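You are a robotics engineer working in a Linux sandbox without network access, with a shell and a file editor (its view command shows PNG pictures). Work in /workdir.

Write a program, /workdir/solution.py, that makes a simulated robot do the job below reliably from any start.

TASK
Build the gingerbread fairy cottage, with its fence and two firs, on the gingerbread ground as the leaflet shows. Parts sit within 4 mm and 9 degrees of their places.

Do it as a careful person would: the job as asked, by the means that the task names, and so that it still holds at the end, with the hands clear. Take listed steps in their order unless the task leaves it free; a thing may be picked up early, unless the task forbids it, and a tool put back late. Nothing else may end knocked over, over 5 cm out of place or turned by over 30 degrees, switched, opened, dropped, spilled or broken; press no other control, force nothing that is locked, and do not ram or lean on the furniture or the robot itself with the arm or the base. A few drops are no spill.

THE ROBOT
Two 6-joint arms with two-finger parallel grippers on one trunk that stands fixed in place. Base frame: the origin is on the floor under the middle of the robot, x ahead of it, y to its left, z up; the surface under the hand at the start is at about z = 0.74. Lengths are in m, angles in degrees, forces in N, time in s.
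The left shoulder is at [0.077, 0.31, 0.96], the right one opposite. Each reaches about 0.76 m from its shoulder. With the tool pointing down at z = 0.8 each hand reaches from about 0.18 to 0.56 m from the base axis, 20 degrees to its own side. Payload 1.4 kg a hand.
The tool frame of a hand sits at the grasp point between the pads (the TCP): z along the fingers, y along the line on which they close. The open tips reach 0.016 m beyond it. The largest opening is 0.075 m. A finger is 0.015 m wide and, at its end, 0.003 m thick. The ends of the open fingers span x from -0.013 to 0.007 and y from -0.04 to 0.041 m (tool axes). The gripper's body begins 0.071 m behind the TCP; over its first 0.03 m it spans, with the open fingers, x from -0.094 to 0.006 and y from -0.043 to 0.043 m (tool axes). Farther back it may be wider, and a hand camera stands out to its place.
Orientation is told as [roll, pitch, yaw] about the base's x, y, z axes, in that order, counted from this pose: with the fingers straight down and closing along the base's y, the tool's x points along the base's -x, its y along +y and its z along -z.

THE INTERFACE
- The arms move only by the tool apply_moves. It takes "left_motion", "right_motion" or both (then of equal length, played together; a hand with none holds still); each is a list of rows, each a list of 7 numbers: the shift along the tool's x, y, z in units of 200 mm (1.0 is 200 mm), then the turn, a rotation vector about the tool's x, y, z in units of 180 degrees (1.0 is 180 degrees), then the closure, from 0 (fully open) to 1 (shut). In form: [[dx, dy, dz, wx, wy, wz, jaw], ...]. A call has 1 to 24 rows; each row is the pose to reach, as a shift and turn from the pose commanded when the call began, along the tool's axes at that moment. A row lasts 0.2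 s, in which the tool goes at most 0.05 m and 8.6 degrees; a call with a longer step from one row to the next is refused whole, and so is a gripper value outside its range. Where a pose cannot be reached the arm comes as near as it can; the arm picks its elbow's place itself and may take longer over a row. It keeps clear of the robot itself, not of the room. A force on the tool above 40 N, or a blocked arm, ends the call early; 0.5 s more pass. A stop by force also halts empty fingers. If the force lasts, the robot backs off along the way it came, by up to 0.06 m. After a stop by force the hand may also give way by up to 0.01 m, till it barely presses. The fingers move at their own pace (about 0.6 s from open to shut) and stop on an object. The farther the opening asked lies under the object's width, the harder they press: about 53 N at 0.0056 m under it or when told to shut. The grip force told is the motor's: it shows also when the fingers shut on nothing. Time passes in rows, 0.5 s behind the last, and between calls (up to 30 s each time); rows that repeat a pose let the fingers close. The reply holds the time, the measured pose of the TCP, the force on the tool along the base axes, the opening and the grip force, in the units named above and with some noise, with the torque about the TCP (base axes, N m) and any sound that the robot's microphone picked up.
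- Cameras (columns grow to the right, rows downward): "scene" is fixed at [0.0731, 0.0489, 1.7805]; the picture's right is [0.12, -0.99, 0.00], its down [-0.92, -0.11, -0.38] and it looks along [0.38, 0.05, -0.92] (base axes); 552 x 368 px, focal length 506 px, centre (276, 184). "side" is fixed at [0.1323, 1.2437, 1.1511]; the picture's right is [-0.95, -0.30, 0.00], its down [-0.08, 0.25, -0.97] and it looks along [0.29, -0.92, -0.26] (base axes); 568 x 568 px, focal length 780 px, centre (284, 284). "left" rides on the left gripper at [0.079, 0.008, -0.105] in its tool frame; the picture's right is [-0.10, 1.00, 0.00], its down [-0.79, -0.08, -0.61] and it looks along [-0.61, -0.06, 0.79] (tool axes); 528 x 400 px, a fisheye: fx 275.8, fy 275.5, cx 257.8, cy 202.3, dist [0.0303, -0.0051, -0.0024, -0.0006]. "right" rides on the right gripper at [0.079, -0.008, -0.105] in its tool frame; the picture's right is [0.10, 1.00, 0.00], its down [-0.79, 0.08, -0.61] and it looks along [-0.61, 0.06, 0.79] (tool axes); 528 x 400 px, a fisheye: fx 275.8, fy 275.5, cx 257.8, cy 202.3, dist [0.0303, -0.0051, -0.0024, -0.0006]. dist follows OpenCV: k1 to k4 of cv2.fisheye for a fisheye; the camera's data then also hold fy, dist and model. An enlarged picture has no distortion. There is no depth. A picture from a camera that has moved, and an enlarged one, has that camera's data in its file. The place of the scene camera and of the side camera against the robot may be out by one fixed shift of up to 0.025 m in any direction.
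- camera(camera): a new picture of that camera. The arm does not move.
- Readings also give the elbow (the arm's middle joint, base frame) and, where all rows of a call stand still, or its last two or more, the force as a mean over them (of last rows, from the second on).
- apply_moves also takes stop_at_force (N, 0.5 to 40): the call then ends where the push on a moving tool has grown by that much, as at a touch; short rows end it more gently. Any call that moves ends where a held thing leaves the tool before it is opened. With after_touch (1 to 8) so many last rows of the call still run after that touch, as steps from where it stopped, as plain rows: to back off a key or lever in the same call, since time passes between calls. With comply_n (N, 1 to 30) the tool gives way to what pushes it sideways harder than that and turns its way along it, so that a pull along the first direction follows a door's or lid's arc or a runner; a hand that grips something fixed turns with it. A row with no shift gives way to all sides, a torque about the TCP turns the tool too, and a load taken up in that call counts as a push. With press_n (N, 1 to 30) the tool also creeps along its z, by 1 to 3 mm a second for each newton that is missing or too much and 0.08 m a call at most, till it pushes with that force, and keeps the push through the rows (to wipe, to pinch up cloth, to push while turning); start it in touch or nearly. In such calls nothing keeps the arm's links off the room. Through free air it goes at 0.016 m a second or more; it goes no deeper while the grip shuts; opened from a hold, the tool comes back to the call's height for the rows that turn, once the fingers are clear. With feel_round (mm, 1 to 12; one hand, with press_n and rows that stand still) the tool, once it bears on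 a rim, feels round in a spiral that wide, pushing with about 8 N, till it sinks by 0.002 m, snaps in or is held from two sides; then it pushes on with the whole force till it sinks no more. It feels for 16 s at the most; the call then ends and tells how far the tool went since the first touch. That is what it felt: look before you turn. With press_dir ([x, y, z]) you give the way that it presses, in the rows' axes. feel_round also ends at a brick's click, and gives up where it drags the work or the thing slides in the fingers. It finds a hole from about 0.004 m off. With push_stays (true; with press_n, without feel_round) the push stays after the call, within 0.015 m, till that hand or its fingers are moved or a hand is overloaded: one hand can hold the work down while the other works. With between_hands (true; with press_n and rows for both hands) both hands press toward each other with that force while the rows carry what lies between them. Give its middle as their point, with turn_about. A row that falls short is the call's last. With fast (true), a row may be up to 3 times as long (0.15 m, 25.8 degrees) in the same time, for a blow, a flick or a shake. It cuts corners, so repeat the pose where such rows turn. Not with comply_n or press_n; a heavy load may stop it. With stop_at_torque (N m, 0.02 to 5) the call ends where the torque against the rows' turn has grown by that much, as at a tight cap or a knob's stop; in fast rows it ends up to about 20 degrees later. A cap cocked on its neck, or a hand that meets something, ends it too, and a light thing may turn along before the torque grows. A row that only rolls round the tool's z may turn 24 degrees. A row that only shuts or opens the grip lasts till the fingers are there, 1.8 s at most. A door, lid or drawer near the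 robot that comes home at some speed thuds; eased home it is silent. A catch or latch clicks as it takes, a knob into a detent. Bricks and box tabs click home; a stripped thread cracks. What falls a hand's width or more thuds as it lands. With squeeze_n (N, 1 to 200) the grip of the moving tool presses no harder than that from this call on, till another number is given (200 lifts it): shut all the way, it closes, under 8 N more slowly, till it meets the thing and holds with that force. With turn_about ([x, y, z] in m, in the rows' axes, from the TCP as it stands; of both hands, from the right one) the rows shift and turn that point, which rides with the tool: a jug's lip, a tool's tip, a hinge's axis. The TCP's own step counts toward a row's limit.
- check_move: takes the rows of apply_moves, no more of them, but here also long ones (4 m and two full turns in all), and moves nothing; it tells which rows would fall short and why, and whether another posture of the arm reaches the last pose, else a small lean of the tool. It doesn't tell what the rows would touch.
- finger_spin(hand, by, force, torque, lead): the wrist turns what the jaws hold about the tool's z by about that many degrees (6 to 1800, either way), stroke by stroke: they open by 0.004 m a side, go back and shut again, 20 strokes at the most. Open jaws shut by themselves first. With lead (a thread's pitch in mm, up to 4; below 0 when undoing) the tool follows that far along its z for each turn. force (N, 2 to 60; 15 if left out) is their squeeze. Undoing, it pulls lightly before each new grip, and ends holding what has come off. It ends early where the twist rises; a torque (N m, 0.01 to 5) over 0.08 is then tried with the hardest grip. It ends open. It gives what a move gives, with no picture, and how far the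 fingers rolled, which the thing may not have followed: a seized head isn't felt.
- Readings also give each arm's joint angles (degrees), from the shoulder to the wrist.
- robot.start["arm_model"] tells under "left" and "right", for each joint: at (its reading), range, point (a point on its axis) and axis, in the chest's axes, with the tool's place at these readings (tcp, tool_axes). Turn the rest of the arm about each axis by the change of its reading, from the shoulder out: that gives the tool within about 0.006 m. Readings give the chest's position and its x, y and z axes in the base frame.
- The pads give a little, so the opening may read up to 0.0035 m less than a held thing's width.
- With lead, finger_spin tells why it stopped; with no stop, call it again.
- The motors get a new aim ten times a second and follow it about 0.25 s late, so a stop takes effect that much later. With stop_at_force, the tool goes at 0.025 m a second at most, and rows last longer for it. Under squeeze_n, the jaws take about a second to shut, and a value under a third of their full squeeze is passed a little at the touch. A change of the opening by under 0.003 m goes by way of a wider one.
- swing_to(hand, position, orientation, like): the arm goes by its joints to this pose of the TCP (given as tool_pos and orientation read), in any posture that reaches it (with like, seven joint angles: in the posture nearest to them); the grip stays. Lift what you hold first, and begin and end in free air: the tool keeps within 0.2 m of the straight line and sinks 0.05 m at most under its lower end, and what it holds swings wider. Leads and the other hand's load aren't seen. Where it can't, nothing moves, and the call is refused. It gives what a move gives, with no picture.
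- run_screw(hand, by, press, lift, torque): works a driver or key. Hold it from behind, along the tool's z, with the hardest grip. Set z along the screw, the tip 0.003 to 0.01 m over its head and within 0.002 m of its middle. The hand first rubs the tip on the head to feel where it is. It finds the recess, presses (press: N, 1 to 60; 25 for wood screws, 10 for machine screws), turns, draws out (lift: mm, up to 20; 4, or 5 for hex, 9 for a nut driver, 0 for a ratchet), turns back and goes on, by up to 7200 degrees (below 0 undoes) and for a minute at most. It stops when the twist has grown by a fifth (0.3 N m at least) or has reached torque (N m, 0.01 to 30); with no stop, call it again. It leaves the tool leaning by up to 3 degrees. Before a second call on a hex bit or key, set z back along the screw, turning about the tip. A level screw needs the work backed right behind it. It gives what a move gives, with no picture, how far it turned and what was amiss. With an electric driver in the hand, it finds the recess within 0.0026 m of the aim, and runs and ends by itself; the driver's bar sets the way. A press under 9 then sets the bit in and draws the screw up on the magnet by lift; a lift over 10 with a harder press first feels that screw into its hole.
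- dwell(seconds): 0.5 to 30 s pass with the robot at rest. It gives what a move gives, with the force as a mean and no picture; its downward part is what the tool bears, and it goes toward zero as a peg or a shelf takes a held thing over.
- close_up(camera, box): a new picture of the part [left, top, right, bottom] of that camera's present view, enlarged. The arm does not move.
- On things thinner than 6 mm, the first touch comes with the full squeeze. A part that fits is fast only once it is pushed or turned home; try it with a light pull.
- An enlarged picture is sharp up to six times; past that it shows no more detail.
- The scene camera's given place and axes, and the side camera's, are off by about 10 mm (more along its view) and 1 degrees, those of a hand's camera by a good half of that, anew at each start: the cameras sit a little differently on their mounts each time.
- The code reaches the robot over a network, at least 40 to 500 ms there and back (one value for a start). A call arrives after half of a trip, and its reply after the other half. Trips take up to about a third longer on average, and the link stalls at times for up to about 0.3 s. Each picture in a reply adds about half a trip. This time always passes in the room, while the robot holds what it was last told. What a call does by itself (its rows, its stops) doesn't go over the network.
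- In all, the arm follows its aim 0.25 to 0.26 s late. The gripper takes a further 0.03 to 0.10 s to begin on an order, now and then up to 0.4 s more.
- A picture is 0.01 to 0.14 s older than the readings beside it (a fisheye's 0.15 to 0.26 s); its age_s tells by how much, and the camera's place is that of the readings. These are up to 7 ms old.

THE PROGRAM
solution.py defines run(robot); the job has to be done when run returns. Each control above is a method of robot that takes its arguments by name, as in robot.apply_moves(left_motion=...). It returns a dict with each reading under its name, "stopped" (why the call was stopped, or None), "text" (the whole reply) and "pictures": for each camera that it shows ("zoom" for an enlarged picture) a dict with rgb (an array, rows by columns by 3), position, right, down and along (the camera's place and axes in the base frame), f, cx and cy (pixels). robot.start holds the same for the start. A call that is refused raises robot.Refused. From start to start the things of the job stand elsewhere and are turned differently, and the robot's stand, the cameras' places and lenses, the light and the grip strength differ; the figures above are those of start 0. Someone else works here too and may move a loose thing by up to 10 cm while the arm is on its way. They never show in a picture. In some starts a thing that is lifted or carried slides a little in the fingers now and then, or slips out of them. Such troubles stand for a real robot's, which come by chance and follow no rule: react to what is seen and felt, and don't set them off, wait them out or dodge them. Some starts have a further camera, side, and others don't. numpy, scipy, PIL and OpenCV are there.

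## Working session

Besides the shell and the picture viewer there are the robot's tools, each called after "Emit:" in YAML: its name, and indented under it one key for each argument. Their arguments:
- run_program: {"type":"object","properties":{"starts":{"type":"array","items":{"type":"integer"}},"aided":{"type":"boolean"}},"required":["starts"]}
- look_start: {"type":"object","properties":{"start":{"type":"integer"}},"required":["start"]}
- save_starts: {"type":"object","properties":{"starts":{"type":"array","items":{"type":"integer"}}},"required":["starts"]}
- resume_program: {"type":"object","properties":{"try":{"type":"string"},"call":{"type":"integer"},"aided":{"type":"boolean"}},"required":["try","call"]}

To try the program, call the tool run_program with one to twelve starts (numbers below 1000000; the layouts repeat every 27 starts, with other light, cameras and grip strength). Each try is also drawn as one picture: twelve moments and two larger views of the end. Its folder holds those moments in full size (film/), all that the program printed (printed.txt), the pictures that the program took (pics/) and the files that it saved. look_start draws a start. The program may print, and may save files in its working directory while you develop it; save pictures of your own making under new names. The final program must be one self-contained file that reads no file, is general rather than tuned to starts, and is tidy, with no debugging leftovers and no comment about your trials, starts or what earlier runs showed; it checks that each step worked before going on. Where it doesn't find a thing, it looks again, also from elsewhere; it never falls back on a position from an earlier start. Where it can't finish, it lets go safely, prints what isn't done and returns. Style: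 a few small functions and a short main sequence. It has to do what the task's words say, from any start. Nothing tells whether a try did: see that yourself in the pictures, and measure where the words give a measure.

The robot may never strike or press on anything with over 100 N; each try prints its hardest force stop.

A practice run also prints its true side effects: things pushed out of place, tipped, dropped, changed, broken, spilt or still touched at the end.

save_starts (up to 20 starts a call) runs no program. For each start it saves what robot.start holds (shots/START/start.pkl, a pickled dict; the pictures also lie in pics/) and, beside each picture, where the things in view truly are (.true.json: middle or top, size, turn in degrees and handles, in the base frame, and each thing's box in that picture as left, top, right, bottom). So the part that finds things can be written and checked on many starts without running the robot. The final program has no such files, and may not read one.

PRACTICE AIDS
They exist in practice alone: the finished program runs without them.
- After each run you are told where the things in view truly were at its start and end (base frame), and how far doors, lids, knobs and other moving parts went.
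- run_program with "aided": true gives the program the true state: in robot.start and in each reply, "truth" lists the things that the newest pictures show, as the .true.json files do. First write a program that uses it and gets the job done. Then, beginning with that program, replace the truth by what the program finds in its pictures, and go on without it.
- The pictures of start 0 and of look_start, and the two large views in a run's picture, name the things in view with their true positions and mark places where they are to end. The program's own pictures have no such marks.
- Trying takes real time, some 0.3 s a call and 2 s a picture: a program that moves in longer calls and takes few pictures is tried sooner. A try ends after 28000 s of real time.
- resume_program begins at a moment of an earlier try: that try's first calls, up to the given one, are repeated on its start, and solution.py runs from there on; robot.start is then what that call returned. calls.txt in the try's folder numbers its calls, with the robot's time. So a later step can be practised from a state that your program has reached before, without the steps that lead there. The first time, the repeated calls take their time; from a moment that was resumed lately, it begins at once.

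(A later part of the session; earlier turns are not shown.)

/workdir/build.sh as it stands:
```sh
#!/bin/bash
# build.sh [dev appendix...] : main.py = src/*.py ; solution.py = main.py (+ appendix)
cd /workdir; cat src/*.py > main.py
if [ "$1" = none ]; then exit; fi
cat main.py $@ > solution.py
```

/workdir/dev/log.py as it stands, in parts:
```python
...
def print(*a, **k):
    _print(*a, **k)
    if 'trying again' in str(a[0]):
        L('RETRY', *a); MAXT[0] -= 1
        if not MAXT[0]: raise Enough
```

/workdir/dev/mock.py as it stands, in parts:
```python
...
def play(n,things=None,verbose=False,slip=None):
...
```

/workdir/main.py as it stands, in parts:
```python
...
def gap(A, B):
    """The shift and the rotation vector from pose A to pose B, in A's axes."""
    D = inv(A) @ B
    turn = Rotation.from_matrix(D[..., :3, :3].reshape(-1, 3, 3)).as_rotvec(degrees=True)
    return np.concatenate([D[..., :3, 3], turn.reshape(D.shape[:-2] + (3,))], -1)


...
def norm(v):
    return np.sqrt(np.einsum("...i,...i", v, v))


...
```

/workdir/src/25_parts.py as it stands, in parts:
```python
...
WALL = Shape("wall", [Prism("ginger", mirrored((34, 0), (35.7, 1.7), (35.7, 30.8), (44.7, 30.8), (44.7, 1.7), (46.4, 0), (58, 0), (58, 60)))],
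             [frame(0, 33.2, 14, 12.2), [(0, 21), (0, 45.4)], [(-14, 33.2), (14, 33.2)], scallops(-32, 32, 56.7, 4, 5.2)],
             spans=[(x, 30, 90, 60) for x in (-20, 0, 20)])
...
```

```bash
cd /workdir && cat src/40_arm.py src/50_room.py
```

```text
# ---------------------------------------------------------------- the arms

LIMITS = np.array([[-148, 173], [-88, 118], [34, 175], [-88, 88], [2, 178], [-118, 118]])
UPPER_ARM, FOREARM, KINK = 264, np.hypot(245, 60), np.arctan2(60, 245)
DOWN = spin(Y, 180)
WIDEST = 75
STICK = np.array([0.6, 1, 1.2, 1, 0.9, 0.9])  # how far each joint's aim has to move before the joint follows
LAG = np.array([0.08, 0.3, 0.1, 0.1, 0.2, 0.12])  # how far a slowly moving joint trails its aim


def chain(side, q):
    """The frames of shoulder, elbow, forearm's end, wrist and tool at the joint angles q."""
    q = np.moveaxis(q, -1, 0)
    shoulder = shift(60, 300 * side, 960) @ spin(Z, -side * q[0]) @ shift(20) @ spin(Y, q[1])
    elbow = shoulder @ shift(z=UPPER_ARM) @ spin(Y, q[2])
    bend = elbow @ shift(-60, 0, 245) @ spin(Y, q[3])
    wrist = bend @ shift(z=74) @ spin(X, side * (90 - q[4]))
    return shoulder, elbow, bend, wrist, wrist @ spin(Z, -side * q[5]) @ shift(44, 0, 166.5)


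def joints(side, T):
    """The joint angles for tool poses; too far a pose gives a straight elbow."""
    x, y, z = np.moveaxis(put(T, np.array([[-44, 0, -166.5]]))[..., 0, :] - (60, 300 * side, 960), -1, 0)
    turn = np.arctan2(y, x)
    R = spin(Z, -np.degrees(turn)) @ T
    pitch = np.arctan2(R[..., 0, 2], R[..., 2, 2]) % (2 * np.pi)
    lean, roll = np.arcsin(-R[..., 1, 2].clip(-1, 1)), np.arctan2(R[..., 1, 0], R[..., 1, 1])
    out, up = np.hypot(x, y) - 20 - 74 * np.sin(pitch), z - 74 * np.cos(pitch)
    fold = np.arccos(((out ** 2 + up ** 2 - UPPER_ARM ** 2 - FOREARM ** 2) / (2 * UPPER_ARM * FOREARM)).clip(-1, 1))
    lift = np.arctan2(out, up) - np.arctan2(FOREARM * np.sin(fold), UPPER_ARM + FOREARM * np.cos(fold))
    angles = -side * turn, lift, fold + KINK, pitch - lift - fold - KINK, np.pi / 2 - side * lean, -side * roll
    return np.degrees(np.stack(angles, -1))


def ease(q):
    """How many degrees the joints keep from their limits."""
    return np.minimum(q - LIMITS[:, 0], LIMITS[:, 1] - q).min(-1)


def box_distance(points, low, high):
    return np.maximum(np.subtract(low, points), points - high).max(-1)


class Hand:
    """The shape of a gripper with its camera, in the tool's frame."""
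    middle, radius, covers = np.array([0, 0, -95]), 135, ()
    corners = np.r_[grid((-97, 7), (-45, 45), (-69, -100)), grid((65, 110), (-25, 25), (-95, -150)),
                    grid((-76, -12), (-32, 32), (-205,))]

    def __init__(self, opening):
        self.opening = opening
        self.tips = grid((-7, 7), (-opening / 2 - 3, opening / 2 + 3), (16,))

    def distance(self, points):
        x, y, z = np.moveaxis(points, -1, 0)
        side, back = np.abs(y) - self.opening / 2, np.interp(z, (-62, -47, -26, 16), (-95, -65, -41, -7))
        finger = np.max([x - 7, 0.75 * (back - x), z - 16, -71 - z, -side, side - 3 - 0.15 * (16 - z)], 0)
        motor = np.max([np.hypot(x + 44, y) - 32, z + 100, -205 - z], 0)
        boxes = [box_distance(points, *ends) for ends in (((-97, -45, -100), (7, 45, -69)),
                 ((65, -25, -150), (110, 25, -95)), ((-44, -15, -145), (65, 15, -120)))]
        return np.min([finger, motor, *boxes], 0)

    def cloud(self):
        points = grid(np.arange(-97, 112, 8), np.arange(-56, 57, 8), np.arange(-200, 17, 8))
        fingers = grid((-6, 6), (-self.opening / 2 - 2, self.opening / 2 + 2), np.arange(16, -40, -5))
        return np.r_[points[np.abs(self.distance(points) + 3) < 4], self.tips, fingers]


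@functools.cache
def hand(opening):
    return Hand(opening)


def camera_pose(picture):
    T = pose(np.multiply(picture["position"], 1000))
    T[:3, :3] = Rotation.from_matrix(np.transpose([picture[k] for k in ("right", "down", "along")])).as_matrix()
    return T


class Arm:
    """One arm. q is what its motors read and aim is what they were last told; T is where the tool truly is."""

    def __init__(self, robot, name):
        self.robot, self.name, self.side = robot, name, 1 if name == "left" else -1
        self.offset, self.base = np.zeros(6), np.eye(4)
        self.load = self.grasp = None
        self.bound = np.zeros((0, 4, 4))  # poses of the tool that it is about to take
        self.read(robot.start)
        self.aim, self.opening = self.q, self.width
        self.lens = robot.start["pictures"][name]
        self.mount = self.told_mount = inv(self.T) @ camera_pose(self.lens)

    def told(self, q):
        return chain(self.side, q)[-1]

    def tool(self, q):
        return self.base @ self.told(q + self.offset)

    def solve(self, T):
        return joints(self.side, inv(self.base) @ T) - self.offset

    @property
    def T(self):
        return self.tool(self.q)

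    @property
    def hand(self):
        return hand(round(max(self.opening, self.width)))

    @property
    def grip(self):
        return Grip(self.load.shape, self.grasp, max(self.width + 1, 7))

    def balls(self, q):
        """The middles of balls of 50 mm radius that cover the links."""
        _, elbow, bend, wrist, _ = (self.base @ link for link in chain(self.side, q + self.offset))
        return np.concatenate([put(elbow, np.array([[0, 0, -90], [0, 0, 0], [-60, 0, 70], [-60, 0, 150]])),
                               put(bend, np.array([[0, 0, 0], [-60, 0, 74]])), put(wrist, np.zeros((1, 3)))], -2)

    def call(self, control, **arguments):
        try:
            return getattr(self.robot, control)(**arguments)
        except self.robot.Refused as refusal:
            raise Trouble(f"the {self.name} arm refused: {refusal}") from refusal

    def read(self, reply):
        told = pose(np.multiply(reply[self.name + "_tool_pos"], 1000))
        told[:3, :3] = Rotation.from_euler("xyz", reply[self.name + "_orientation"], degrees=True).as_matrix()
        self.note(told @ DOWN)
        self.width, self.squeeze = reply[self.name + "_width"] * 1000, reply[self.name + "_finger_force"]

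    def note(self, told):
        self.q = joints(self.side, told)
        if self.load:
            self.load.T = self.T @ inv(self.grasp)

    def anchor(self):
        """Tells the arm to stay where it is, so that its aim is known."""
        self.aim, T = self.q, self.told(self.q)
        angles = Rotation.from_matrix((T @ inv(DOWN))[:3, :3]).as_euler("xyz", degrees=True)
        self.read(self.call("swing_to", hand=self.name, position=(T[:3, 3] / 1000).tolist(), orientation=angles.tolist()))

    def play(self, path, **options):
        """Plays joint angles, one set to a row."""
        for part in np.array_split(np.asarray(path), -(-len(path) // 24)):
            steps = gap(self.told(self.aim), self.told(part)) / (200, 200, 200, 180, 180, 180)
            rows = np.c_[steps, np.full(len(steps), np.clip(1 - self.opening / WIDEST, 0, 1))]
            reply = self.call("apply_moves", **{self.name + "_motion": rows.tolist()}, **options)
            self.aim = part[-1]
            self.read(reply)
            halted = reply["stopped"] or next((key for key in reply if "out of reach" in key), None)
            if halted:
                self.read(self.call("dwell", seconds=2))
                self.anchor()
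            if self.load and self.width < 2.5:
                lost, self.load = self.load, None
                raise Trouble(f"the {lost.shape.name} slipped out of the {self.name} hand")
            if halted:
                raise Trouble(f"the {self.name} arm was stopped: {halted}")

    def follow(self, path, pace=1.0, rest=0):
        """Goes along close-set joint angles, starting and ending gently."""
        path = np.r_[[self.aim], path]
        T = self.told(path)
        steps = gap(T[:-1], T[1:])
        effort = np.max([norm(steps[:, :3]) / 46, norm(steps[:, 3:]) / 8, np.abs(np.diff(path, axis=0)).max(1) / 12], 0)
        marks = np.r_[0, np.cumsum(effort + 1e-9)]
        rows = np.cumsum([0.5] + [1] * int(marks[-1] / pace) + [0.5] + [0] * rest)
        self.play(np.transpose([np.interp(rows / rows[-1] * marks[-1], marks, column) for column in path.T]))

    def slide(self, T, pace=0.6, rest=0):
        """Takes the tool straight to the pose."""
        start = self.tool(self.aim)
        path = self.solve(start @ nudge(np.linspace(0, gap(start, T), 12)[1:]))
        if ease(path).min() < 0:
            raise Trouble(f"the {self.name} arm is at the end of its reach")
        self.follow(path, pace, rest)

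    def stroke(self, start, end, beyond, trim):
        """Goes slowly from start to end and some mm beyond, so that every joint arrives with its friction taken up.

        trim is added to the joints' aim. Gives how far beyond the end the tool got, and the joints' miss apart from that.
        """
        way = unit(end[:3, 3] - start[:3, 3])
        first, last, far = self.solve(np.array([start, end, pose(way * beyond) @ end]))
        sense = np.where(last - first > -0.02, 1, -1)
        first -= sense * np.maximum(0, STICK - 0.6 * np.abs(last - first))
        self.play(np.r_[[first], np.linspace(first, last, 8), np.linspace(last, far, 4)[1:]] + sense * LAG + trim)
        passed = way @ (self.T - end)[:3, 3]
        return passed, self.solve(pose(way * passed) @ end) - self.q

    def jaws(self, opening, rows=1):
        self.opening = opening
        self.play([self.aim] * rows)

    def clasp(self):
        """Shuts the fingers gently, for gingerbread dents. Where it gives under them, the call ends early and is repeated."""
        self.opening = 0
        for _ in range(3):
            with contextlib.suppress(Trouble):
                return self.play([self.aim] * 8, squeeze_n=7)

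    def photo(self, target, radius):
        """An enlarged picture of a ball of space."""
        x, y, z = put(inv(self.T @ self.mount), target[None])[0]
        size = np.array(self.lens["rgb"].shape[1::-1])
        spot = self.lens["f"] * np.arctan2(np.hypot(x, y), z) * unit(np.array([x, y])) + (self.lens["cx"], self.lens["cy"])
        half = np.clip(self.lens["f"] * np.arctan2(radius, norm(np.array([x, y, z]))), 40, 190)
        spot = spot.clip(half, size - half)
        box = np.r_[spot - half, spot + half].round().tolist()
        picture = self.call("close_up", camera=self.name, box=box)["pictures"]["zoom"]
        self.note(camera_pose(picture) @ inv(self.told_mount))
        return picture
# ---------------------------------------------------------------- moving among the things

REST = np.array([-35, -10, 85, 80, 90, -30.0])


class Part:
    """A thing with its pose T, which is None while it is not found, and the place and entry that it is given."""

    def __init__(self, shape):
        self.shape, self.T, self.squash = shape, None, FIRM
        self.place, self.entry, self.built = None, 0, False

    @property
    def centre(self):
        return put(self.T, self.shape.middle[None])[0]


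def keeps_off(shape, poses, obstacles):
    """How far a shape keeps from the obstacles in each of its poses, up to 40 mm."""
    middles = put(poses, shape.middle[None])[:, 0]
    reach = shape.radius + 40 + obstacles[:, 3]
    close = box_distance(obstacles[:, :3], middles.min(0), middles.max(0)) < reach
    obstacles, reach = obstacles[close], reach[close]
    which, point = np.nonzero(norm(obstacles[:, :3] - middles[:, None]) < reach)
    local = np.einsum("ni,nij->nj", obstacles[point, :3] - poses[which, :3, 3], poses[which, :3, :3])
    least = np.full(len(poses), 40.0)
    np.minimum.at(least, which, shape.distance(local) - obstacles[point, 3])
    return least


class Room:
    """The two arms and what is known to stand about."""

    def __init__(self, robot):
        self.arms = Arm(robot, "left"), Arm(robot, "right")
        self.ground, self.parts = Part(GROUND), [Part(shape) for step in LEAFLET for shape, _, _ in step]
        self.leaflet, self.colours = np.zeros((0, 3)), COLOURS

    @property
    def floor(self):
        """Nothing unknown stands higher than this."""
        lost = [part.shape for part in self.parts if part.T is None and part.shape not in (ROOF, ROLL)]
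        return max([LAWN + 7] + [RACK + shape.cloud[:, 1].max() for shape in lost])

    def fence_off_leaflet(self):
        """Notes the nearest place where the leaflet can stand, leaning back behind the ground and the parts."""
        y, up = grid(self.ground.T[1, 3] + np.arange(-250, 451, 20), np.arange(0, 270, 20)).T
        foot = put(self.ground.T, grid((-160, 160), (-110, 110), (0,)))[:, 0].max() + 10 + 0 * y
        for part in self.known():
            foot = np.maximum(foot, (np.abs(y - part.centre[1]) < 150) * (put(part.T, part.shape.cloud)[:, 0].max() + 40))
        self.leaflet = np.c_[foot + 0.45 * up, y, TABLE + up]

    def other(self, arm):
        return self.arms[arm is self.arms[0]]

    def free_arm(self, y):
        """The arm for that side of the table, or the other if it holds something."""
        arm = self.arms[int(y < 40)]
        return self.other(arm) if arm.load else arm

    def holder(self, part):
        return next((arm for arm in self.arms if arm.load is part), None)

    def known(self, but=()):
        return [part for part in self.parts if part.T is not None and part not in but]

    def blockers(self, but=()):
        return [(part.shape, part.T) for part in (self.ground, *self.parts) if part.T is not None and part not in but]

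    def found(self, part, T):
        """Notes a part's pose. What is built moves with the ground."""
        if part is self.ground and part.T is not None:
            for other in self.known():
                other.T = T @ inv(part.T) @ other.T if other.built else other.T
        if part.shape is ROLL and not self.holder(part):
            T = T @ spin(Z, np.degrees(np.arctan2(-T[2, 0], T[2, 1])))
        part.T = T
        if self.holder(part):
            self.holder(part).grasp = inv(T) @ self.holder(part).T

    def things(self, but=()):
        """Points on the things to keep off, each with a radius."""
        return lifted(np.concatenate([self.leaflet] + [put(part.T, part.shape.cloud) for part in self.known(but)]), 0)

    def limbs(self, arm):
        """The same for an arm, as it stands and where it is bound."""
        poses = np.r_[[arm.T], arm.bound]
        return np.r_[lifted(put(poses, arm.hand.cloud).reshape(-1, 3), 0), lifted(arm.balls(arm.solve(poses)).reshape(-1, 3), 50)]

    def obstacles(self, arm):
        return np.r_[self.things(but=[arm.load]), self.limbs(self.other(arm))]

    def clearance(self, arm, q, obstacles, at_work=None):
        """How far the arm and its load keep from the obstacles, the table and the trunk, at each of the joint angles.

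        Given a hand at_work, it is told for that hand without a load, and the fingertips may go low.
        """
        T, balls, gripper = arm.tool(q), arm.balls(q), at_work or arm.hand
        least, outer = keeps_off(gripper, T, obstacles), [gripper.corners] + ([] if at_work else [gripper.tips])
        if arm.load and not at_work:
            outer.append(put(inv(arm.grasp), thin(arm.load.shape.cloud, 80)))
            least = np.minimum(least, keeps_off(arm.load.shape, T @ inv(arm.grasp), obstacles))
        x, y, z = np.moveaxis(put(T, np.concatenate(outer)), -1, 0)
        trunk = np.minimum(np.maximum(x - 150, z - 920), np.hypot(x - 70, np.abs(y) - 300) - 60)
        least = np.minimum(least, np.minimum(z - self.floor, np.minimum(trunk, x - 70)).min(-1))
        least = np.minimum(least, balls[..., 2].min(-1) - 45 - self.floor)
        high = obstacles[obstacles[:, 2] > 830]
        high = np.r_[high[high[:, 3] > 0], thin(high, 150)]
        return np.minimum(least, (norm(balls[:, :, None] - high[:, :3]) - high[:, 3]).min((1, 2), initial=999) - 50)

    def route(self, arm, goal, margin=18):
        """Joint angles that lead clear of everything to the goal, by way of further postures if need be."""
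        start, obstacles = arm.aim, self.obstacles(arm)
        ends = self.clearance(arm, np.array([start, goal]), obstacles)

        def leg(a, b):
            return np.linspace(a, b, int(np.abs(b - a).max() / 2) + 2)

        def clear(path):
            away = np.array([norm(path - start), norm(path - goal)])
            needed = np.minimum(margin, (ends[:, None] - 2 + away / 2).min(0))
            return all((self.clearance(arm, path[k::4], obstacles) >= needed[k::4]).all() for k in (2, 0, 1, 3) if k < len(path))

        if clear(leg(start, goal)):
            return leg(start, goal)
        for size in 0.5, 1, 2:
            share = RANDOM.uniform(-0.1, 1.1, (120, 1)).clip(0, 1)
            ways = start + share * (goal - start) + size * RANDOM.normal((0, -14, -3, 6, 0, 0), (8, 10, 12, 10, 10, 10), (120, 6))
            ways = ways[(ease(ways) > 3) & (self.clearance(arm, ways, obstacles) > margin + 8)]
            ways = ways[np.argsort(norm(ways - start) + norm(ways - goal))]
            outs = [way for way in ways[np.argsort(norm(ways - start))][:20] if clear(leg(start, way))]
            ins = [way for way in ways[np.argsort(norm(ways - goal))][:20] if clear(leg(way, goal))]
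            pairs = [(a, a) for a in outs] + [(b, b) for b in ins] + [(a, b) for a in outs for b in ins]
            pairs.sort(key=lambda p: norm(p[0] - start) + norm(p[1] - p[0]) + norm(goal - p[1]))
            for a, b in pairs[:60]:
                path = np.r_[leg(start, a), leg(a, b), leg(b, goal)]
                if clear(path):
                    return path
        return None

    def travel(self, arm, goal, rest=0):
        path = self.route(arm, goal)
        other = self.other(arm)
        if path is None and not other.load:
            self.park(other)
            path = self.route(arm, goal)
        if path is None:
            raise Trouble(f"no free way for the {arm.name} arm")
        arm.follow(path, rest=rest)

    def park(self, arm):
        if norm(arm.aim - REST) > 1:
            path = self.route(arm, REST)
            if path is None:
                raise Trouble(f"no free way back for the {arm.name} arm")
            arm.follow(path)

    def stands(self, arm, target, near, far, count=5000):
        """Random postures from which the arm's camera sees the target clear of its fingers, and the camera's places."""
        heading, dip, roll, up, aside = RANDOM.uniform((0, 95, 0, -24, -22), (360, 180, 360, -12, 22), (count, 5)).T
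        camera = (pose(target) @ spin(Z, heading) @ spin(Y, dip) @ pose(np.outer(-RANDOM.uniform(near, far, count), Z))
                  @ spin(Z, roll) @ spin(X, up) @ spin(Y, aside))
        q = arm.solve(camera @ inv(arm.mount))
        fine = (ease(q) > 6) & (np.abs(q[:, 4] - 90) < 65)
        return q[fine], camera[fine, :3, 3]
```

```bash
cd /workdir && cat src/70_grips.py dev/mock.py dev/log.py
```

```text
# ---------------------------------------------------------------- choosing grips

HOVER = 13  # how far a part waits over the first thing that it will meet


class Grip:
    """A pose of the tool on a shape, with the width held there and how awkward it is.

    Before it grips and after it lets go, the hand has the given opening and stands back along its fingers.
    """

    def __init__(self, shape, T, width, cost=0.0):
        self.T, self.width, self.cost = T, width, cost
        self.opening = min(round(width) + 12, WIDEST)
        x, y, z = put(inv(T), shape.cloud).T
        self.back = 26 - z[(np.abs(x) < 12) & (np.abs(y) < self.opening / 2 + 5)].min(initial=-6)
        self.away = T @ shift(z=-self.back)


def twins(shape, place):
    """A place, and the same with the part turned about."""
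    return [place, place @ spin(Z if shape is ROOF else Y, 180)]


def crowds(shape):
    """For each way in which a shape is built in: the obstacles that stand close by then, in the shape's frame."""
    items = [item for step in LEAFLET for item in step]
    for k, (other, place, _) in enumerate(items):
        for twin in twins(shape, place) if other is shape and shape in (WALL, DOOR, POINT) else ():
            points = put(inv(twin), np.concatenate([put(T, built.cloud) for built, T, _ in items[:k]]))
            yield lifted(points[(shape.distance(points) < 45) & (points[:, 1] > 25)], 0)


def face_grips(shape):
    """Fingers on both faces of a plate: for each direction the best few, and the best that fit among its neighbours."""
    body, found, neighbours = shape.prisms[0], [], list(crowds(shape))[:2]
    x, y = (grid(np.arange(-72, 73, 3), np.arange(-66, 67, 3)) + shape.middle[:2]).T
    for angle in range(-180, 180, 30) if shape is ROOF else (-120, -105, -90, -75, -60, *range(-48, 49, 8), 60, 75, 90, 105, 120):
        poses = pose(np.c_[x, y, 0 * x]) @ spin(Z, angle) @ spin(X, 90) @ shift(z=-8)
        cover = (body.rim(put(poses, grid((-6, -3, 0, 3, 6), (0,), (1, 5, 9, 13)))) < -0.5).mean(1)
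        poses, cover = poses[cover > 0.6], cover[cover > 0.6]
        behind_tips = np.arange(0, 120, 2)
        depth = ((body.rim(put(poses, grid((0,), (0,), 16 - behind_tips))) < 0) * behind_tips).max(1)
        aside = np.abs(put(inv(poses), shape.middle[None])[:, 0, 0])
        cost = (1 if shape is ROOF else (angle / 50) ** 2) + aside / 25 + 4 * (1 - cover) + np.abs(depth - 22) / 12
        order = np.argsort(cost)
        order = order[depth[order] < 45]
        for flipped in poses, poses @ spin(Z, 180):
            free = order[keeps_off(hand(7), flipped[order], lifted(thin(shape.cloud, 120), 0)) > -0.1]
            chosen = []
            for k in free:
                if len(chosen) < 3 and all(norm((poses[k] - poses[j])[:3, 3]) > 15 for j in chosen):
                    chosen.append(k)
            for crowd in neighbours if len(free) and abs(angle) < 70 else ():
                space = keeps_off(hand(19), flipped[free], crowd)
                chosen += [free[np.argmin(cost[free] + 10 / np.maximum(space, 0.1))]] * int(space.max() > 3)
            found += [Grip(shape, flipped[k], 7, cost[k]) for k in set(chosen)]
    return found


def crosswise_grips(shape, centre, width, depth, leans, cost, corner=5):
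    """Fingers that close along y of the centre, come down its z and reach depth beyond it with their lower corner."""
    poses = {lean: spin(Y, lean) @ DOWN @ shift(z=depth - 16 - corner * abs(np.tan(np.radians(lean)))) for lean in leans}
    return [Grip(shape, centre @ spin(Z, flip) @ T, width, cost + (lean / 35) ** 2) for lean, T in poses.items() for flip in (0, 180)]


@functools.cache
def grips(shape):
    """All ways to hold a shape."""
    if shape is ROLL:
        return [grip for along in (-40, -20, 0, 20, 40) for round_about in (-15, 0, 15) for grip in crosswise_grips(
            shape, shift(z=along) @ spin(Z, round_about) @ spin(X, -90) @ spin(Z, 90), 13, 4, range(-30, 31, 15),
            abs(along) / 25 + abs(round_about) / 10)]
    found = face_grips(shape)
    if shape is ROOF:
        return found + [grip for heading in range(0, 180, 15) for grip in crosswise_grips(
            shape, shift(z=11) @ spin(Z, heading), 18, 5.5, (-35, -24, -12, 0, 12, 24, 35), abs(np.sin(np.radians(heading))))]
    for x, y, heading, width in shape.spans:
        for face in 0, 180:
            found += crosswise_grips(shape, shift(x, y) @ spin(X, face) @ spin(Z, heading + 90), width, 2.5, range(-30, 31, 15), 4)
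    for y, width in shape.necks:
        found += crosswise_grips(shape, shift(y=y) @ spin(X, -90) @ spin(Z, 90), width, 6, range(-45, 46, 9), 3, corner=0)
    return found


class Hold:
    """An arm with a grip, and what follows: a place to put the part in, or the hold that takes it over."""

    def __init__(self, arm, grip, cost, then=None):
        self.arm, self.grip, self.cost, self.then = arm, grip, cost, then


def strain(q):
    """How awkward joint angles are; a posture that will not do counts a hundred."""
    slack = np.minimum(ease(q), 80 - np.abs(q[..., 4] - 90))
    return np.where(slack > 3, 8 / np.maximum(slack, 3), 100)


def holds(room, part, T, rise, ways):
    """The holds that can take or leave a part at the pose T, and raise it by rise."""
    tool, away, found = T @ [grip.T for grip in ways], T @ [grip.away for grip in ways], []
    obstacles, points = room.things(but=[part]), put(T, part.shape.cloud)
    lowest = points[:, 2].min() + (15 if np.ptp(points[:, 2]) > 45 and part.shape is not ROOF else 0)
    for arm in room.arms:
        q = arm.solve(np.stack([tool, away, shift(z=rise / 2) @ tool, shift(z=rise) @ tool], 1))
        effort = strain(q).max(1)
        for k in np.nonzero(effort < 100)[0]:
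            fingers = hand(ways[k].opening)
            if put(tool[k], fingers.tips)[:, 2].min() > lowest - 2:
                space = room.clearance(arm, q[k], obstacles, fingers).min()
                if space > 2:
                    found.append(Hold(arm, ways[k], effort[k] + 10 / space, T))
    return found


def takeover(grip, goal, least=5):
    """What it costs to hand a part over from a grip to the goal's, or None where the hands would come too near."""
    between = inv(grip.T) @ goal.grip.T
    space = hand(grip.opening).distance(put(between, hand(goal.grip.opening).cloud)).min()
    return 4 + between[2, 2] + 12 / space if space > least else None


def headroom(room, part):
    """How far a part has to be raised to come free."""
    heights = np.arange(5, 100, 5)
    space = keeps_off(part.shape, pose(np.outer(heights, Z)) @ part.T, room.things(but=[part]))
    if part.built and space.min() < -2.5:
        raise Trouble(f"another part rests on the {part.shape.name}")
    return max(35, heights[space < 3].max(initial=0) + 10)


def plan(room, part, whim):
    """The first of the holds that bring a part to its place, or None. whim adds chance to the choice."""
    holder, ways, plans = room.holder(part), grips(part.shape), []
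    if holder:
        ways = ways + [holder.grip]
        starts = {(holder, ways[-1]): 0}
    else:
        starts = {(hold.arm, hold.grip): hold.cost for hold in holds(room, part, part.T, headroom(room, part), ways)}
    goals = [hold for twin in twins(part.shape, part.place) for hold in holds(room, part, room.ground.T @ twin, part.entry + HOVER, ways)]
    for goal in goals:
        goal.cost += 12 * (goal.grip.width > 20 and part.shape is not POINT)  # a plate held by its edges swings
    for swaps in range(3):
        for goal in goals:
            goal.cost += goal.grip.cost + whim * RANDOM.random()
        plans += [(goal.cost + starts[goal.arm, goal.grip], goal) for goal in goals if (goal.arm, goal.grip) in starts]
        if swaps == 2 or not starts or any(cost < 14 + 10 * swaps for cost, _ in plans):
            return min(plans, key=lambda item: item[0], default=(0, None))[1]
        takers, goals = sorted(goals, key=lambda goal: goal.cost), []
        for arm in room.arms:
            choice = [goal for goal in takers if goal.arm is not arm and goal.grip in grips(part.shape)][:20]
            for grip in ways:
                options = [(cost + goal.cost, k) for k, goal in enumerate(choice) if (cost := takeover(grip, goal))]
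                if options:
                    goals.append(Hold(arm, grip, min(options)[0], choice[min(options)[1]]))


"runs main.py's logic on a kinematic world with true poses instead of vision"
from fake import *
import traceback
class World(Fake):
    def __init__(s,n,things=None):
        super().__init__(n);s.things=[[a,b] for a,b in (things or truths(n))];s.held={};s.bumps={};s.pics=0;s.slip=None
    def apply_moves(s,**kw):
        h='left' if 'left_motion' in kw else 'right';T0=s.T[h];w0=s.w[h];rows=np.array(kw[h+'_motion']);jaw=rows[-1,6]
        super().apply_moves(**kw);T=T0@nudge(rows[:,:6]*(200,200,200,180,180,180))
        assert ease(joints(1 if h=='left' else -1,T)).min()>-1.5,'limit'
        if h in s.held and 75*(1-jaw)>s.held[h][2]+1:
            th=s.held.pop(h)[0]
            if not s.held and th[0] not in (ROOF,ROLL): th[1]=shift(z=4)@th[1]
        elif h not in s.held and 75*(1-jaw)<min(5,w0*1e3-.5):
            for th in s.things:
                if th[0] is GROUND: continue
                x,y,z=put(inv(s.T[h])@th[1],np.r_[th[0].cloud,np.concatenate(th[0].edges)[:,0]]).T;m=(abs(x)<8)&(z<17)&(z>-15)&(abs(y)<w0*500+3)
                if m.sum()>1: s.held[h]=(th,inv(s.T[h])@th[1],np.ptp(y[m])-1.5)
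        g=[t for t in s.things if t[0] is GROUND][0];tip=lambda T:put(T,grid((0,),(-39,39),(16,)))
        low=tip(T0)[:,2].argmin()
        if w0>.07 and tip(T0)[low,2]<757 and tip(s.T[h])[low,2]<757 and GROUND.prisms[0].rim(put(inv(g[1]),tip(T0)[low][None]))[0]<0 and norm((s.T[h]-T0)[:2,3])>6: g[1]=pose((s.T[h]-T0)[:3,3]*(1,1,0))@g[1]
        if h in s.held:
            th,rel,w=s.held[h];th[1]=s.T[h]@rel;s.w[h]=w/1e3
            if s.slip and s.slip(s,th): del s.held[h];s.w[h]=0
        for th in s.things:
            if th[0] is GROUND or h in s.held and th is s.held[h][0]: continue
            d=keeps_off(hand(round(s.w[h]*1e3)),T,lifted(put(th[1],th[0].cloud),0)).min()
            if d<-1.5: s.bumps[h[0]+'>'+th[0].name]=min(round(d,1),s.bumps.get(h[0]+'>'+th[0].name,0))
        r=s.reply();r[h+'_finger_force']=6*(h in s.held);return r
    def close_up(s,camera,box):
        r=super().close_up(camera,box);r['pictures']['zoom']['rgb']=np.zeros((8,8,3),np.uint8);s.pics+=1;return r
def play(n,things=None,verbose=False,slip=None):
    W=World(n,things);W.slip=slip;notes=[]
    def learn(room,lead):
        room.ground.T=[t[1] for t in W.things if t[0] is GROUND][0];room.ground.th=[t for t in W.things if t[0] is GROUND][0]
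    def survey(room):
        free=list(W.things)
        for p in room.parts:
            k=[k for k,t in enumerate(free) if t[0] is p.shape][0];p.th=free.pop(k);room.found(p,p.th[1]);p.th[1]=p.T
        room.fence_off_leaflet()
    def measure(room,parts,views):
        for p in parts:
            if norm(gap(p.T,p.th[1])[:3])>40: return False
        for p in parts: room.found(p,p.th[1])
        return True
    def search(room,wanted,patches):
        for p in wanted: room.found(p,p.th[1])
    M.glimpse=lambda r:0
    M.learn_arms,M.survey,M.measure,M.search=learn,survey,measure,search
    if not hasattr(M,'plan0'): M.plan0=M.plan
    def plan(room,part,*a,**k):
        h=M.plan0(room,part,*a,**k);x=h;t=part.shape.name[:4]+':'
        while isinstance(x,Hold): t+=f'{x.arm.name[0].upper()}{x.grip.width:.0f}';x=x.then
        notes.append(t+(f'({h.cost:.0f})' if h else 'none'));return h
    if not hasattr(M,'seated0'): M.seated0=M.seated
    def seated(room,part):
        T=part.T
        if norm(offset(room,part,part.shape.middle)[:3])<8: return True
        return M.seated0(room,part)
    M.seated=seated
    if not hasattr(M,'pull0'): M.pull0=M.wanted_pull
    def pull(room):
        r=M.pull0(room);notes.append(f'pull{r[:2].round()}');return r
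    M.wanted_pull=pull
    M.plan=plan;M.print=lambda *a:notes.append('['+' '.join(map(str,a))+']')
    t=time.time()
    try: M.run(W)
    except Exception: traceback.print_exc()
    print(n,f'robot {W.t:.0f}s calls {W.calls} pics {W.pics} cpu {time.time()-t:.0f}s',W.bumps,' '.join(x for k,x in enumerate(notes) if x not in notes[max(0,k-2):k]))
if __name__=='__main__':
    for n in sys.argv[1:]: play(int(n))
import sys
np.set_printoptions(precision=1, suppress=True, linewidth=200)
_log = open('log.txt', 'w'); _ms = open('meas.pkl', 'wb'); SPY = None; ROOM = None
def L(*a): print(f'{SPY.n:4d} {SPY.t:6.0f} cpu{time.process_time():4.0f}', *a, file=_log, flush=True)
def wrap(owner, name, after):
    old = owner[name] if isinstance(owner, dict) else getattr(owner, name)
    def new(*a, **k):
        try: r = old(*a, **k)
        except Trouble as e: L(name, 'TROUBLE', e); raise
        after(r, *a, **k); return r
    owner.__setitem__(name, new) if isinstance(owner, dict) else setattr(owner, name, new)
G_ = globals()
def state(room):
    return dict(arms=[{k: getattr(a, k) for k in ('offset', 'base', 'mount', 'told_mount', 'aim', 'q', 'opening', 'width', 'grasp', 'lens')} for a in room.arms],
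                loads=[room.parts.index(a.load) if a.load else None for a in room.arms], ground=room.ground.T, parts=[{k: v for k, v in vars(p).items() if k not in ('shape', 'th')} for p in room.parts], colours=room.colours, leaflet=room.leaflet)
def restore(room, s):
    for a, d, k in zip(room.arms, s['arms'], s['loads']): a.__dict__.update(d); a.load = None if k is None else room.parts[k]
    room.ground.T, room.leaflet = s['ground'], s['leaflet']
    room.colours = s['colours']
    for p, e in zip(room.parts, s['parts']): vars(p).update(e)
def keep(room, tag): L('STATE', tag); pickle.dump(state(room), open(f'state{SPY.n}.pkl', 'wb'))
def _snap(v, room, arm, *a): v.call = SPY.n; v.truth = SPY.truth
wrap(G_, 'snap', _snap)
_LASTFIT = [None]
wrap(G_, 'fit', lambda r, *a, **k: _LASTFIT.__setitem__(0, r))
_measure = measure
def measure(room, parts, views, **k):
    before = [p.T for p in parts]; ok = _measure(room, parts, views, **k); ag = _LASTFIT[0][1]
    L('measure', ok, [v.call for v in views], *[f'{p.shape.name} {np.array2string(a, precision=2)} moved {gap(b @ pose(p.shape.middle), p.T @ pose(p.shape.middle))}' for p, b, a in zip(parts, before, ag)])
    pickle.dump(dict(n=SPY.n, ok=ok, names=[p.shape.name for p in parts], before=before, squash=[p.squash for p in parts], after=[p.T for p in parts], views=[(v.call, v.T, v.range, [(getattr(s, 'name', None) or s.opening, T) for s, T in v.blockers]) for v in views]), _ms); _ms.flush()
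    return ok
wrap(G_, 'best_pose', lambda r, shape, poses, views: r[1] > 0.8 and r[2] > .25 and L(' pose', shape.name, [getattr(v, 'call', 0) for v in views], put(r[0], shape.middle[None])[0], f'{r[1]:.2f} {r[2]:.2f}'))
wrap(G_, 'identify', lambda r, room, wanted, lead, views: L('identify', lead.shape.name, r, 'left', sum(p.T is None for p in wanted)))
def _plan(h, room, part, *a, **k):
    t = ''
    while isinstance(h, Hold): g = h.grip; t += f' {h.arm.name} w{g.width:.0f} tips {put(g.T, np.array([[0, 0, 16]]))[0]} z {np.array2string(g.T[:3, 2], precision=2)} cost {h.cost:.1f};'; h = h.then
    L('plan', part.shape.name, t)
wrap(G_, 'plan', _plan)
wrap(Arm, 'stroke', lambda r, arm, start, end, beyond, trim: L(f'  stroke passed {r[0]:.1f} sq {arm.width:.1f}/{arm.squeeze:.0f}', 'load' if arm.load else 'tool', gap(end @ inv(arm.grasp), arm.load.T) if arm.load else gap(end, arm.T), 'F', SPY.last[arm.name + '_contact_force']))
for _n in ('push_home', 'start_in', 'lay_on'):
    wrap(G_, _n, lambda r, arm, part, goal, *a, _n=_n: L('  ' + _n, r, gap(goal, part.T), 'F', SPY.last[arm.name + '_contact_force']))
def _seated(r, room, part):
    off = offset(room, part, part.shape.middle)
    if norm(off[:3]) < 60: L('seated', part.shape.name, r, off)
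wrap(G_, 'seated', _seated)
wrap(G_, 'straighten', lambda r, room, part, v: L('straightened', part.shape.name))
wrap(G_, 'wanted_pull', lambda r, room: L('pull', r, room.ground.T[:2, 3], round(np.degrees(np.arctan2(room.ground.T[1, 0], room.ground.T[0, 0])))))
wrap(G_, 'draw_ground_near', lambda r, room: keep(room, 'drawn'))
wrap(G_, 'let_go', lambda r, room, arm, g: L('  let_go', arm.name, round(arm.opening)))
for _n in ('approach', 'meeting', 'vantage', 'locate_ground', 'search_again', 'set_down'): wrap(G_, _n, lambda *a, **k: None)
def true_errors():
    things = [(t, *truth_pose(t)) for t in SPY.truth or ()]; G = [T for t, s, T in things if s is GROUND]; out = []
    for t, s, T in things if G else ():
        if s is None or s is GROUND: continue
        c = put(inv(G[0]), np.array([t['centre']]) * 1e3)[0]
        off = min((c - put(p, s.middle[None])[0] for step in LEAFLET for sh, p, _ in step if sh is s), key=norm)
        if norm(off) < 40: out.append(f"{s.name[:4]}{np.array2string(off, precision=0)}t{t['tilt']}")
    return ' '.join(out)
wrap(G_, 'carry_in', lambda r, room, part, *a, **k: L('TRUE', true_errors()))
wrap(G_, 'build', lambda r, room, part, **k: keep(room, ('checked ' if k else 'built ') + part.shape.name))
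wrap(Arm, 'clasp', lambda r, arm: L(f'  clasp -> {arm.width:.1f}', SPY.last[arm.name + '_finger_force']))
wrap(G_, 'survey', lambda r, room: keep(room, 'surveyed'))
wrap(G_, 'learn_arms', lambda r, room, lead: (keep(room, 'learnt'), L([(a.offset, gap(a.told_mount, a.mount)) for a in room.arms])))
_init = Room.__init__
def _roominit(self, robot):
    global ROOM
    _init(self, robot); ROOM = self
Room.__init__ = _roominit
_run = run
def run(robot):
    global SPY
    SPY = Spy(robot)
    try: _run(SPY)
    except Enough: pass
    except Exception: traceback.print_exc(file=sys.stdout)
    L('end'); print(f'end t={SPY.t:.0f} calls={SPY.n} cpu={time.process_time():.0f} built={sum(p.built for p in ROOM.parts)}', true_errors())
class Enough(Exception): pass
MAXT = [7]; _print = print
def print(*a, **k):
    _print(*a, **k)
    if 'trying again' in str(a[0]):
        L('RETRY', *a); MAXT[0] -= 1
        if not MAXT[0]: raise Enough
```

```bash
cd /workdir && cat src/60_look.py src/65_find.py; cat dev/fake.py
```

```text
# ---------------------------------------------------------------- looking

def snap(room, arm, target, radius):
    picture = arm.photo(target, radius)
    return View(picture, arm.T @ arm.mount, target, [(hand(round(each.width)), each.T) for each in room.arms], room.colours)


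def rows_between(q, others):
    """Roughly how many rows the way between postures takes."""
    return np.abs((others - q) / (5, 5, 6, 8, 8, 8)).max(-1)


def free_stands(room, arm, target, near, far, count=120):
    """Postures that see the target and are clear of everything, the nearest first, with the camera's places."""
    for farther in 1, 1.4, 2:
        q, eyes = room.stands(arm, target, near, far * farther)
        order = np.argsort(rows_between(arm.q, q) + RANDOM.exponential(12, len(q)))[:round(count * farther ** 2)]
        order = order[room.clearance(arm, q[order], room.obstacles(arm)) > 25] if len(q) else order
        if len(order):
            return q[order], eyes[order]
    raise Trouble(f"the {arm.name} camera finds no place to look from")


def overlook(room, arm, target, radius, heading):
    """A picture of a patch of the table, steeply from above and as nearly as can be along the heading."""
    q, eyes = free_stands(room, arm, target, 1.5 * radius, 2.3 * radius, 300)
    astray = np.degrees(np.arccos(unit(eyes - target) @ (spin(Z, heading) @ spin(Y, -35))[:3, 2]))
    room.travel(arm, q[np.argmax(norm(eyes - target) / radius * 20 - astray - rows_between(arm.q, q) / 3)], rest=1)
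    return snap(room, arm, target, radius)


def vantage(room, arm, parts, target, radius, eyes_before=()):
    """Moves the camera to where it tells most about the parts, beyond what earlier pictures tell."""
    q, eyes = free_stands(room, arm, target, max(170, 2.2 * radius), max(330, 3.5 * radius), 200)
    other = room.other(arm)
    blockers = room.blockers(but=parts) + [(part.shape, part.T) for part in parts] + [(other.hand, other.T)]
    before = [0.3 * np.eye(6) + sum(insight(part.shape, part.T, eye, blockers) for eye in eyes_before) for part in parts]
    merit = [sum(np.linalg.slogdet(old + insight(part.shape, part.T, eye, blockers))[1] for part, old in zip(parts, before))
             for eye in thin(eyes, 45)]
    q = thin(q, 45)
    room.travel(arm, q[np.argmax(merit - 0.04 * rows_between(arm.q, q))], rest=1)


def calibrate(room, sightings):
    """Finds the ground's pose, and each arm's joint offsets, camera mount and base, that explain the sightings."""
    first = room.ground.T
    usual = np.r_[0, 0.6, np.zeros(14), -0.55, 0]
    leeway = np.r_[0.7, 0.5, 0.6, 4, 3, 3.5, 5, 5, 9, 0.5, 0.5, 0.5, 20, 10, 5, 0.5, 0.4, 0.1]

    def errors(numbers):
        T = room.ground.T = first @ nudge(numbers[36:])
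        rows = [numbers[:36], [(T[2, 3] - LAWN) / 0.5], T[:2, 2] / 0.002]
        for arm, own in zip(room.arms, usual + leeway * numbers[:36].reshape(2, 18)):
            foot = shift(60, 300 * arm.side, 960)
            arm.offset, arm.mount, arm.base = own[:6], arm.told_mount @ nudge(own[6:12]), foot @ nudge(own[12:]) @ inv(foot)
            rows.append((arm.tool(REST) - arm.told(REST))[:3, 3] / 6)
            if sightings[arm]:
                q, seen = map(np.array, zip(*sightings[arm]))
                rows.append((gap(T, arm.tool(q) @ arm.mount @ seen) / np.repeat([0.7, 0.15], 3)).ravel())
        return np.concatenate(rows)

    errors(least_squares(errors, np.zeros(42), loss="soft_l1", f_scale=2).x)


def glimpse(robot):
    """Roughly where the fixed camera sees the ground; failing that, the middle of the table."""
    middle, picture = np.array([460, 50, LAWN]), robot.camera(camera="scene")["pictures"]["scene"]
    view = View(picture, camera_pose(picture), middle)
    T, rating, _ = best_pose(GROUND, guesses(view, GROUND, rests(GROUND)), [view])
    return np.r_[T[:2, 3], LAWN] if rating > 0.6 else middle


def sight_ground(room, view, rough):
    """The ground's pose in the camera's frame, or None. rough is how unsure it is, from 0 to 1, or None for anywhere."""
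    if room.ground.T is None or rough is None:
        poses = guesses(view, GROUND, rests(GROUND))
    else:
        poses = room.ground.T @ nudge(RANDOM.normal(size=(8000, 6)) * (30, 30, 10, 2, 2, 3) * rough)
    for T in seek(GROUND, poses, np.array([6, 6, 10, 2, 2, 3]), [view])[0][:3] if len(poses) else ():
        (T,), agreement = fit([(GROUND, T, (30, 30, 30, 6, 6, 6), FIRM)], [view], reaches=(8, 6, 4, 3, 2, 1.5, 1, 1))
        if agreement.min() > 0.4:
            return inv(view.T) @ T
    return None


def learn_arms(room, lead):
    """Finds the ground, and from how it looks in several postures learns where the hands and cameras truly are."""
    sightings = {arm: [] for arm in room.arms}
    for arm in room.arms:
        for look in range(20):
            target = lead + RANDOM.normal(size=3) * (12, 12, 0) * look if room.ground.T is None else room.ground.T[:3, 3]
            rough = 0.4 if sightings[arm] else 1
            q, _ = free_stands(room, arm, target, 280, 420, 300)
            novelty = np.min([norm((q - old) * (1, 1, 1, 1, 1, 0.6)) for old, _ in sightings[arm] + [(arm.q, 0)]], 0)
            room.travel(arm, q[np.argmax(novelty * bool(look) - rows_between(arm.q, q))], rest=1)
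            view = snap(room, arm, target, 160 + 50 * rough)
            seen = sight_ground(room, view, rough)
            if seen is not None:
                sightings[arm].append((arm.q, seen))
                room.ground.T = view.T @ seen if room.ground.T is None else room.ground.T
                calibrate(room, sightings)
                room.fence_off_leaflet()
            if len(sightings[arm]) == 6:
                break
        else:
            raise Trouble("the ground is not to be found")
        room.park(arm)


# ---------------------------------------------------------------- finding and measuring the parts

PATCHES = [(560, 400), (330, 500), (330, 250), (540, -230), (330, -130), (560, -30), (560, 170), (330, -380), (560, -450)]


def masked(room, views, but=()):
    for view in views:
        view.blockers = view.hands + room.blockers(but)
    return views


def rests(shape):
    """The ways in which a loose thing rests: lying on the table, a board or the lawn, or standing in a rack."""
    if shape is GROUND:
        return np.array([shift(z=LAWN)])
    if shape is ROLL:
        return np.array([shift(z=z + 6.5) @ UPRIGHT for z in (TABLE, TABLE + 8, LAWN)])
    lying = [shift(z=z + 3.5) for z in (TABLE, TABLE + 8, LAWN)]
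    return np.array(lying + [shift(z=RACKED) @ UPRIGHT] * (0 if shape is ROOF else 4))


def best_pose(shape, poses, views):
    """The best pose bred from the given ones, with its rating and its agreement."""
    if not len(poses):
        return None, 0, 0
    poses, ratings = seek(shape, poses, np.full(6, 3.0), views)
    (T,), agreement = fit([(shape, poses[0], [4] * 6, FIRM)], views, reaches=(4, 3, 2, 1.5, 1))
    return T, ratings[0], agreement.mean()


def identify(room, wanted, lead, views):
    """Finds which of the wanted parts the views show at the lead's place, and notes it."""
    rivals = {part.shape: part for part in wanted if part.T is None and part.shape.colour == lead.shape.colour}
    results = []
    for shape, part in rivals.items():
        poses = guesses(views[-1], shape, rests(shape))
        poses = np.r_[poses[norm(put(poses, shape.middle[None])[:, 0] - lead.centre) < 50], [lead.T] * 20]
        T, rating, agreement = best_pose(shape, poses, views)
        results.append((rating * agreement * (agreement > 0.4), part, T))
    score, part, T = max(results, key=lambda result: result[0])
    clash = part.shape.distance(put(inv(T), room.things()[:, :3])).min(initial=9) < -2
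    if score > 0.45 and not clash:
        room.found(part, T)
    return part.T is not None


def follow_leads(room, arm, wanted, overview, least):
    """Looks closer at whatever in the overview resembles a wanted part with at least that rating and agreement."""
    for shape in dict.fromkeys(part.shape for part in wanted):
        mistaken = []
        while any(part.T is None and part.shape is shape for part in wanted) and len(mistaken) < 3:
            overview.blockers = overview.hands + room.blockers() + mistaken
            lead = Part(shape)
            lead.T, *merits = best_pose(shape, guesses(overview, shape, rests(shape)), [overview])
            if np.any(np.less(merits, least)):
                break
            vantage(room, arm, [lead], lead.centre, shape.radius + 35, [overview.T[:3, 3]])
            if not identify(room, wanted, lead, masked(room, [overview, snap(room, arm, lead.centre, shape.radius + 35)])):
                mistaken.append((shape, lead.T))


def search(room, wanted, patches):
    """Looks over the patches of the table, each time round from another side and less choosily, until all are found."""
    for heading, least in (0, (0.8, 0.3)), (60, (0.7, 0.15)), (-60, (0.6, 0)):
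        for x, y in patches:
            arm = room.free_arm(y)
            with contextlib.suppress(Trouble):
                follow_leads(room, arm, wanted, overlook(room, arm, np.array([x, y, LAWN]), 200, heading), least)
            if all(part.T is not None for part in wanted):
                return
    raise Trouble("not to be found: " + ", ".join(part.shape.name for part in wanted if part.T is None))


def level(T):
    """The pose of the ground, made to lie flat on the table."""
    return shift(T[0, 3], T[1, 3], LAWN) @ spin(Z, np.degrees(np.arctan2(T[1, 0], T[0, 0])))


def measure(room, parts, views):
    """Fits the parts to the views, as the last camera sees them, seeking round about if need be. Tells if all agree."""
    poses, views = [level(part.T) if part is room.ground else part.T for part in parts], masked(room, views, but=parts)
    doubts = [(6, 6, 2, 0.12, 0.12, 3) if part is room.ground else (6, 6, 6, 4, 4, 4) for part in parts]
    for _ in range(2):
        fitted, agreement = fit([(part.shape, T, off, part.squash) for part, T, off in zip(parts, poses, doubts)], views)
        best = np.sort(agreement)[:, -2:]
        agreed = (best[:, -1] > 0.4) & (best[:, 0] > 0.2)
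        if agreed.all():
            for part, T in zip(parts, fitted):
                room.found(part, T)
            return True
        for k in np.nonzero(~agreed)[0]:
            spread = (25, 25, 2, 1, 1, 6) if parts[k] is room.ground else (9, 9, 9, 9, 9, 9)
            middle = pose(parts[k].shape.middle)
            about = parts[k].T @ middle @ nudge(RANDOM.normal(size=(20000, 6)) * spread) @ inv(middle)
            poses[k] = seek(parts[k].shape, about, np.full(6, 3.0), views)[0][0]
    return False


def examine(room, arm, parts, views, least=1, wanted=lambda: True):
    """Measures the parts in at least so many views; the arm adds pictures from new places until they show what is wanted."""
    while not (len(views) >= least and measure(room, parts, views) and wanted()):
        if len(views) == least + 2:
            return False
        target, radius = parts[0].centre, parts[0].shape.radius + 23 * len(parts)
        vantage(room, arm, parts, target, radius, [view.T[:3, 3] for view in views])
        views.insert(0, snap(room, arm, target, radius))
    return True


def locate_ground(room):
    """Measures the ground, and looks for it if it has been moved. Gives the views that show it."""
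    arm, views = room.free_arm(room.ground.T[1, 3]), []
    if examine(room, arm, [room.ground], views):
        return views
    for heading in 0, 60, -60, 30, -30:
        view = overlook(room, arm, room.ground.T[:3, 3], 240, heading)
        seen = sight_ground(room, view, None)
        if seen is not None:
            room.found(room.ground, view.T @ seen)
            return [view]
    raise Trouble("the ground is not to be found")


def search_again(room, part):
    """Searches for a part that is not where it was, and for the loose ones round it, which may have gone with it."""
    spot = part.centre[:2]
    last = {other: other.T for other in room.known() if other is part or
            not other.built and not room.holder(other) and norm(other.centre[:2] - spot) < 190}
    for other in last:
        other.T = None
    with contextlib.suppress(Trouble):
        search(room, list(last), sorted([tuple(spot)] + PATCHES, key=lambda patch: norm(patch - spot)))
    missing = [other for other in last if other.T is None]
    for other in missing:
        other.T = last[other]
    if part in missing:
        raise Trouble(f"the {part.shape.name} is not to be found")


def locate(room, part):
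    """Measures a part that no hand holds, with the ground if it stands on it. Gives the views that show it."""
    for again in False, True:
        if again:
            search_again(room, part)
        on_ground = norm(part.centre - put(room.ground.T @ part.place, part.shape.middle[None])[0]) < 35
        parts, views = [part] + [room.ground] * bool(on_ground), []
        if examine(room, room.free_arm(part.centre[1]), parts, views, least=len(parts)):
            return views
    raise Trouble(f"the {part.shape.name} cannot be made out")


def survey(room):
    """Finds all the parts."""
    search(room, room.parts, PATCHES)
    room.fence_off_leaflet()
    room.colours = DENTED


"kinematic stand-in for the robot: checks rows, gives blank pictures"
from dv import *
class Refused(Exception): pass
class Fake:
    Refused=Refused
    def __init__(s,n):
        s.start=pickle.load(open(f'/workdir/shots/{n}/start.pkl','rb'));s.t=0;s.T={};s.w={'left':.075,'right':.075};s.mount={};s.calls=0
        for h in s.w:
            T=pose(np.array(s.start[h+'_tool_pos'])*1e3);T[:3,:3]=Rotation.from_euler('xyz',s.start[h+'_orientation'],degrees=True).as_matrix();s.T[h]=T@DOWN
            s.mount[h]=inv(s.T[h])@camera_pose(s.start['pictures'][h])
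    def reply(s):
        r={'t':s.t,'stopped':None};s.calls+=1
        for h in s.w:
            r[h+'_tool_pos']=s.T[h][:3,3]/1e3;r[h+'_orientation']=Rotation.from_matrix((s.T[h]@inv(DOWN))[:3,:3]).as_euler('xyz',degrees=True);r[h+'_width']=s.w[h];r[h+'_contact_force']=[0,0,0];r[h+'_finger_force']=0
        return r
    def swing_to(s,hand,position,orientation): return s.reply()
    def dwell(s,seconds): return s.reply()
    def camera(s,camera): return {'pictures':{camera:s.start['pictures'][camera]}}
    def apply_moves(s,**kw):
        for h in s.w:
            if h+'_motion' in kw:
                rows=np.array(kw[h+'_motion']);assert 1<=len(rows)<=24
                T=s.T[h]@nudge(np.r_[np.zeros((1,6)),rows[:,:6]]*(200,200,200,180,180,180));g=gap(T[:-1],T[1:])
                assert norm(g[:,:3]).max()<50 and norm(g[:,3:]).max()<8.6,g
                s.T[h]=T[-1];s.w[h]=.075*(1-rows[-1,6]);s.t+=.2*len(rows)+.8
        return s.reply()
    def close_up(s,camera,box):
        C=s.T[camera]@s.mount[camera];s.t+=2.5
        return {'pictures':{'zoom':dict(rgb=np.zeros((528,528,3),np.uint8),f=600,cx=264,cy=264,position=C[:3,3]/1e3,right=C[:3,0],down=C[:3,1],along=C[:3,2])}}
```

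```bash
cd /workdir && ./build.sh none && cd dev && cat > t41.py <<'E'
from mock import *
np.set_printoptions(precision=1,suppress=True,linewidth=200)
def spy(name,f):
    old=getattr(M,name)
    def new(*a,**k):
        r=old(*a,**k);f(r,*a,**k);return r
    setattr(M,name,new)
cnt=[0]
def pr(name):
    def f(r,arm,part,goal,*a):
        if part.shape is WALL:
            print(name,r,gap(goal,part.T));cnt[0]+=1
            if cnt[0]>6: raise SystemExit
    return f
spy('start_in',pr('start_in'));spy('push_home',pr('push_home'))
spy('offset',lambda r,room,part,p: part.shape is WALL and norm(r[:3])<50 and print(' off',r))
play(8)
E
time python3 t41.py
```

```text
start_in True [ 0.6 73.2  0.2 -0.2  0.1  0.2]
push_home True [-0.3 -3.9 -0.1  0.1 -0.1 -0.1]
start_in False [-0.6 78.1 -0.3 -0.   0.1 -0.4]
start_in False [-0.2 78.  -0.1 -0.   0.  -0.1]
start_in False [-0.1 78.   0.8 -0.   0.  -0.1]
start_in False [-0.  78.  -0.8 -0.   0.  -0. ]
start_in False [-0. 78. -0. -0.  0. -0.]
real	0m42.679s
user	0m42.269s
sys	0m0.474s
```

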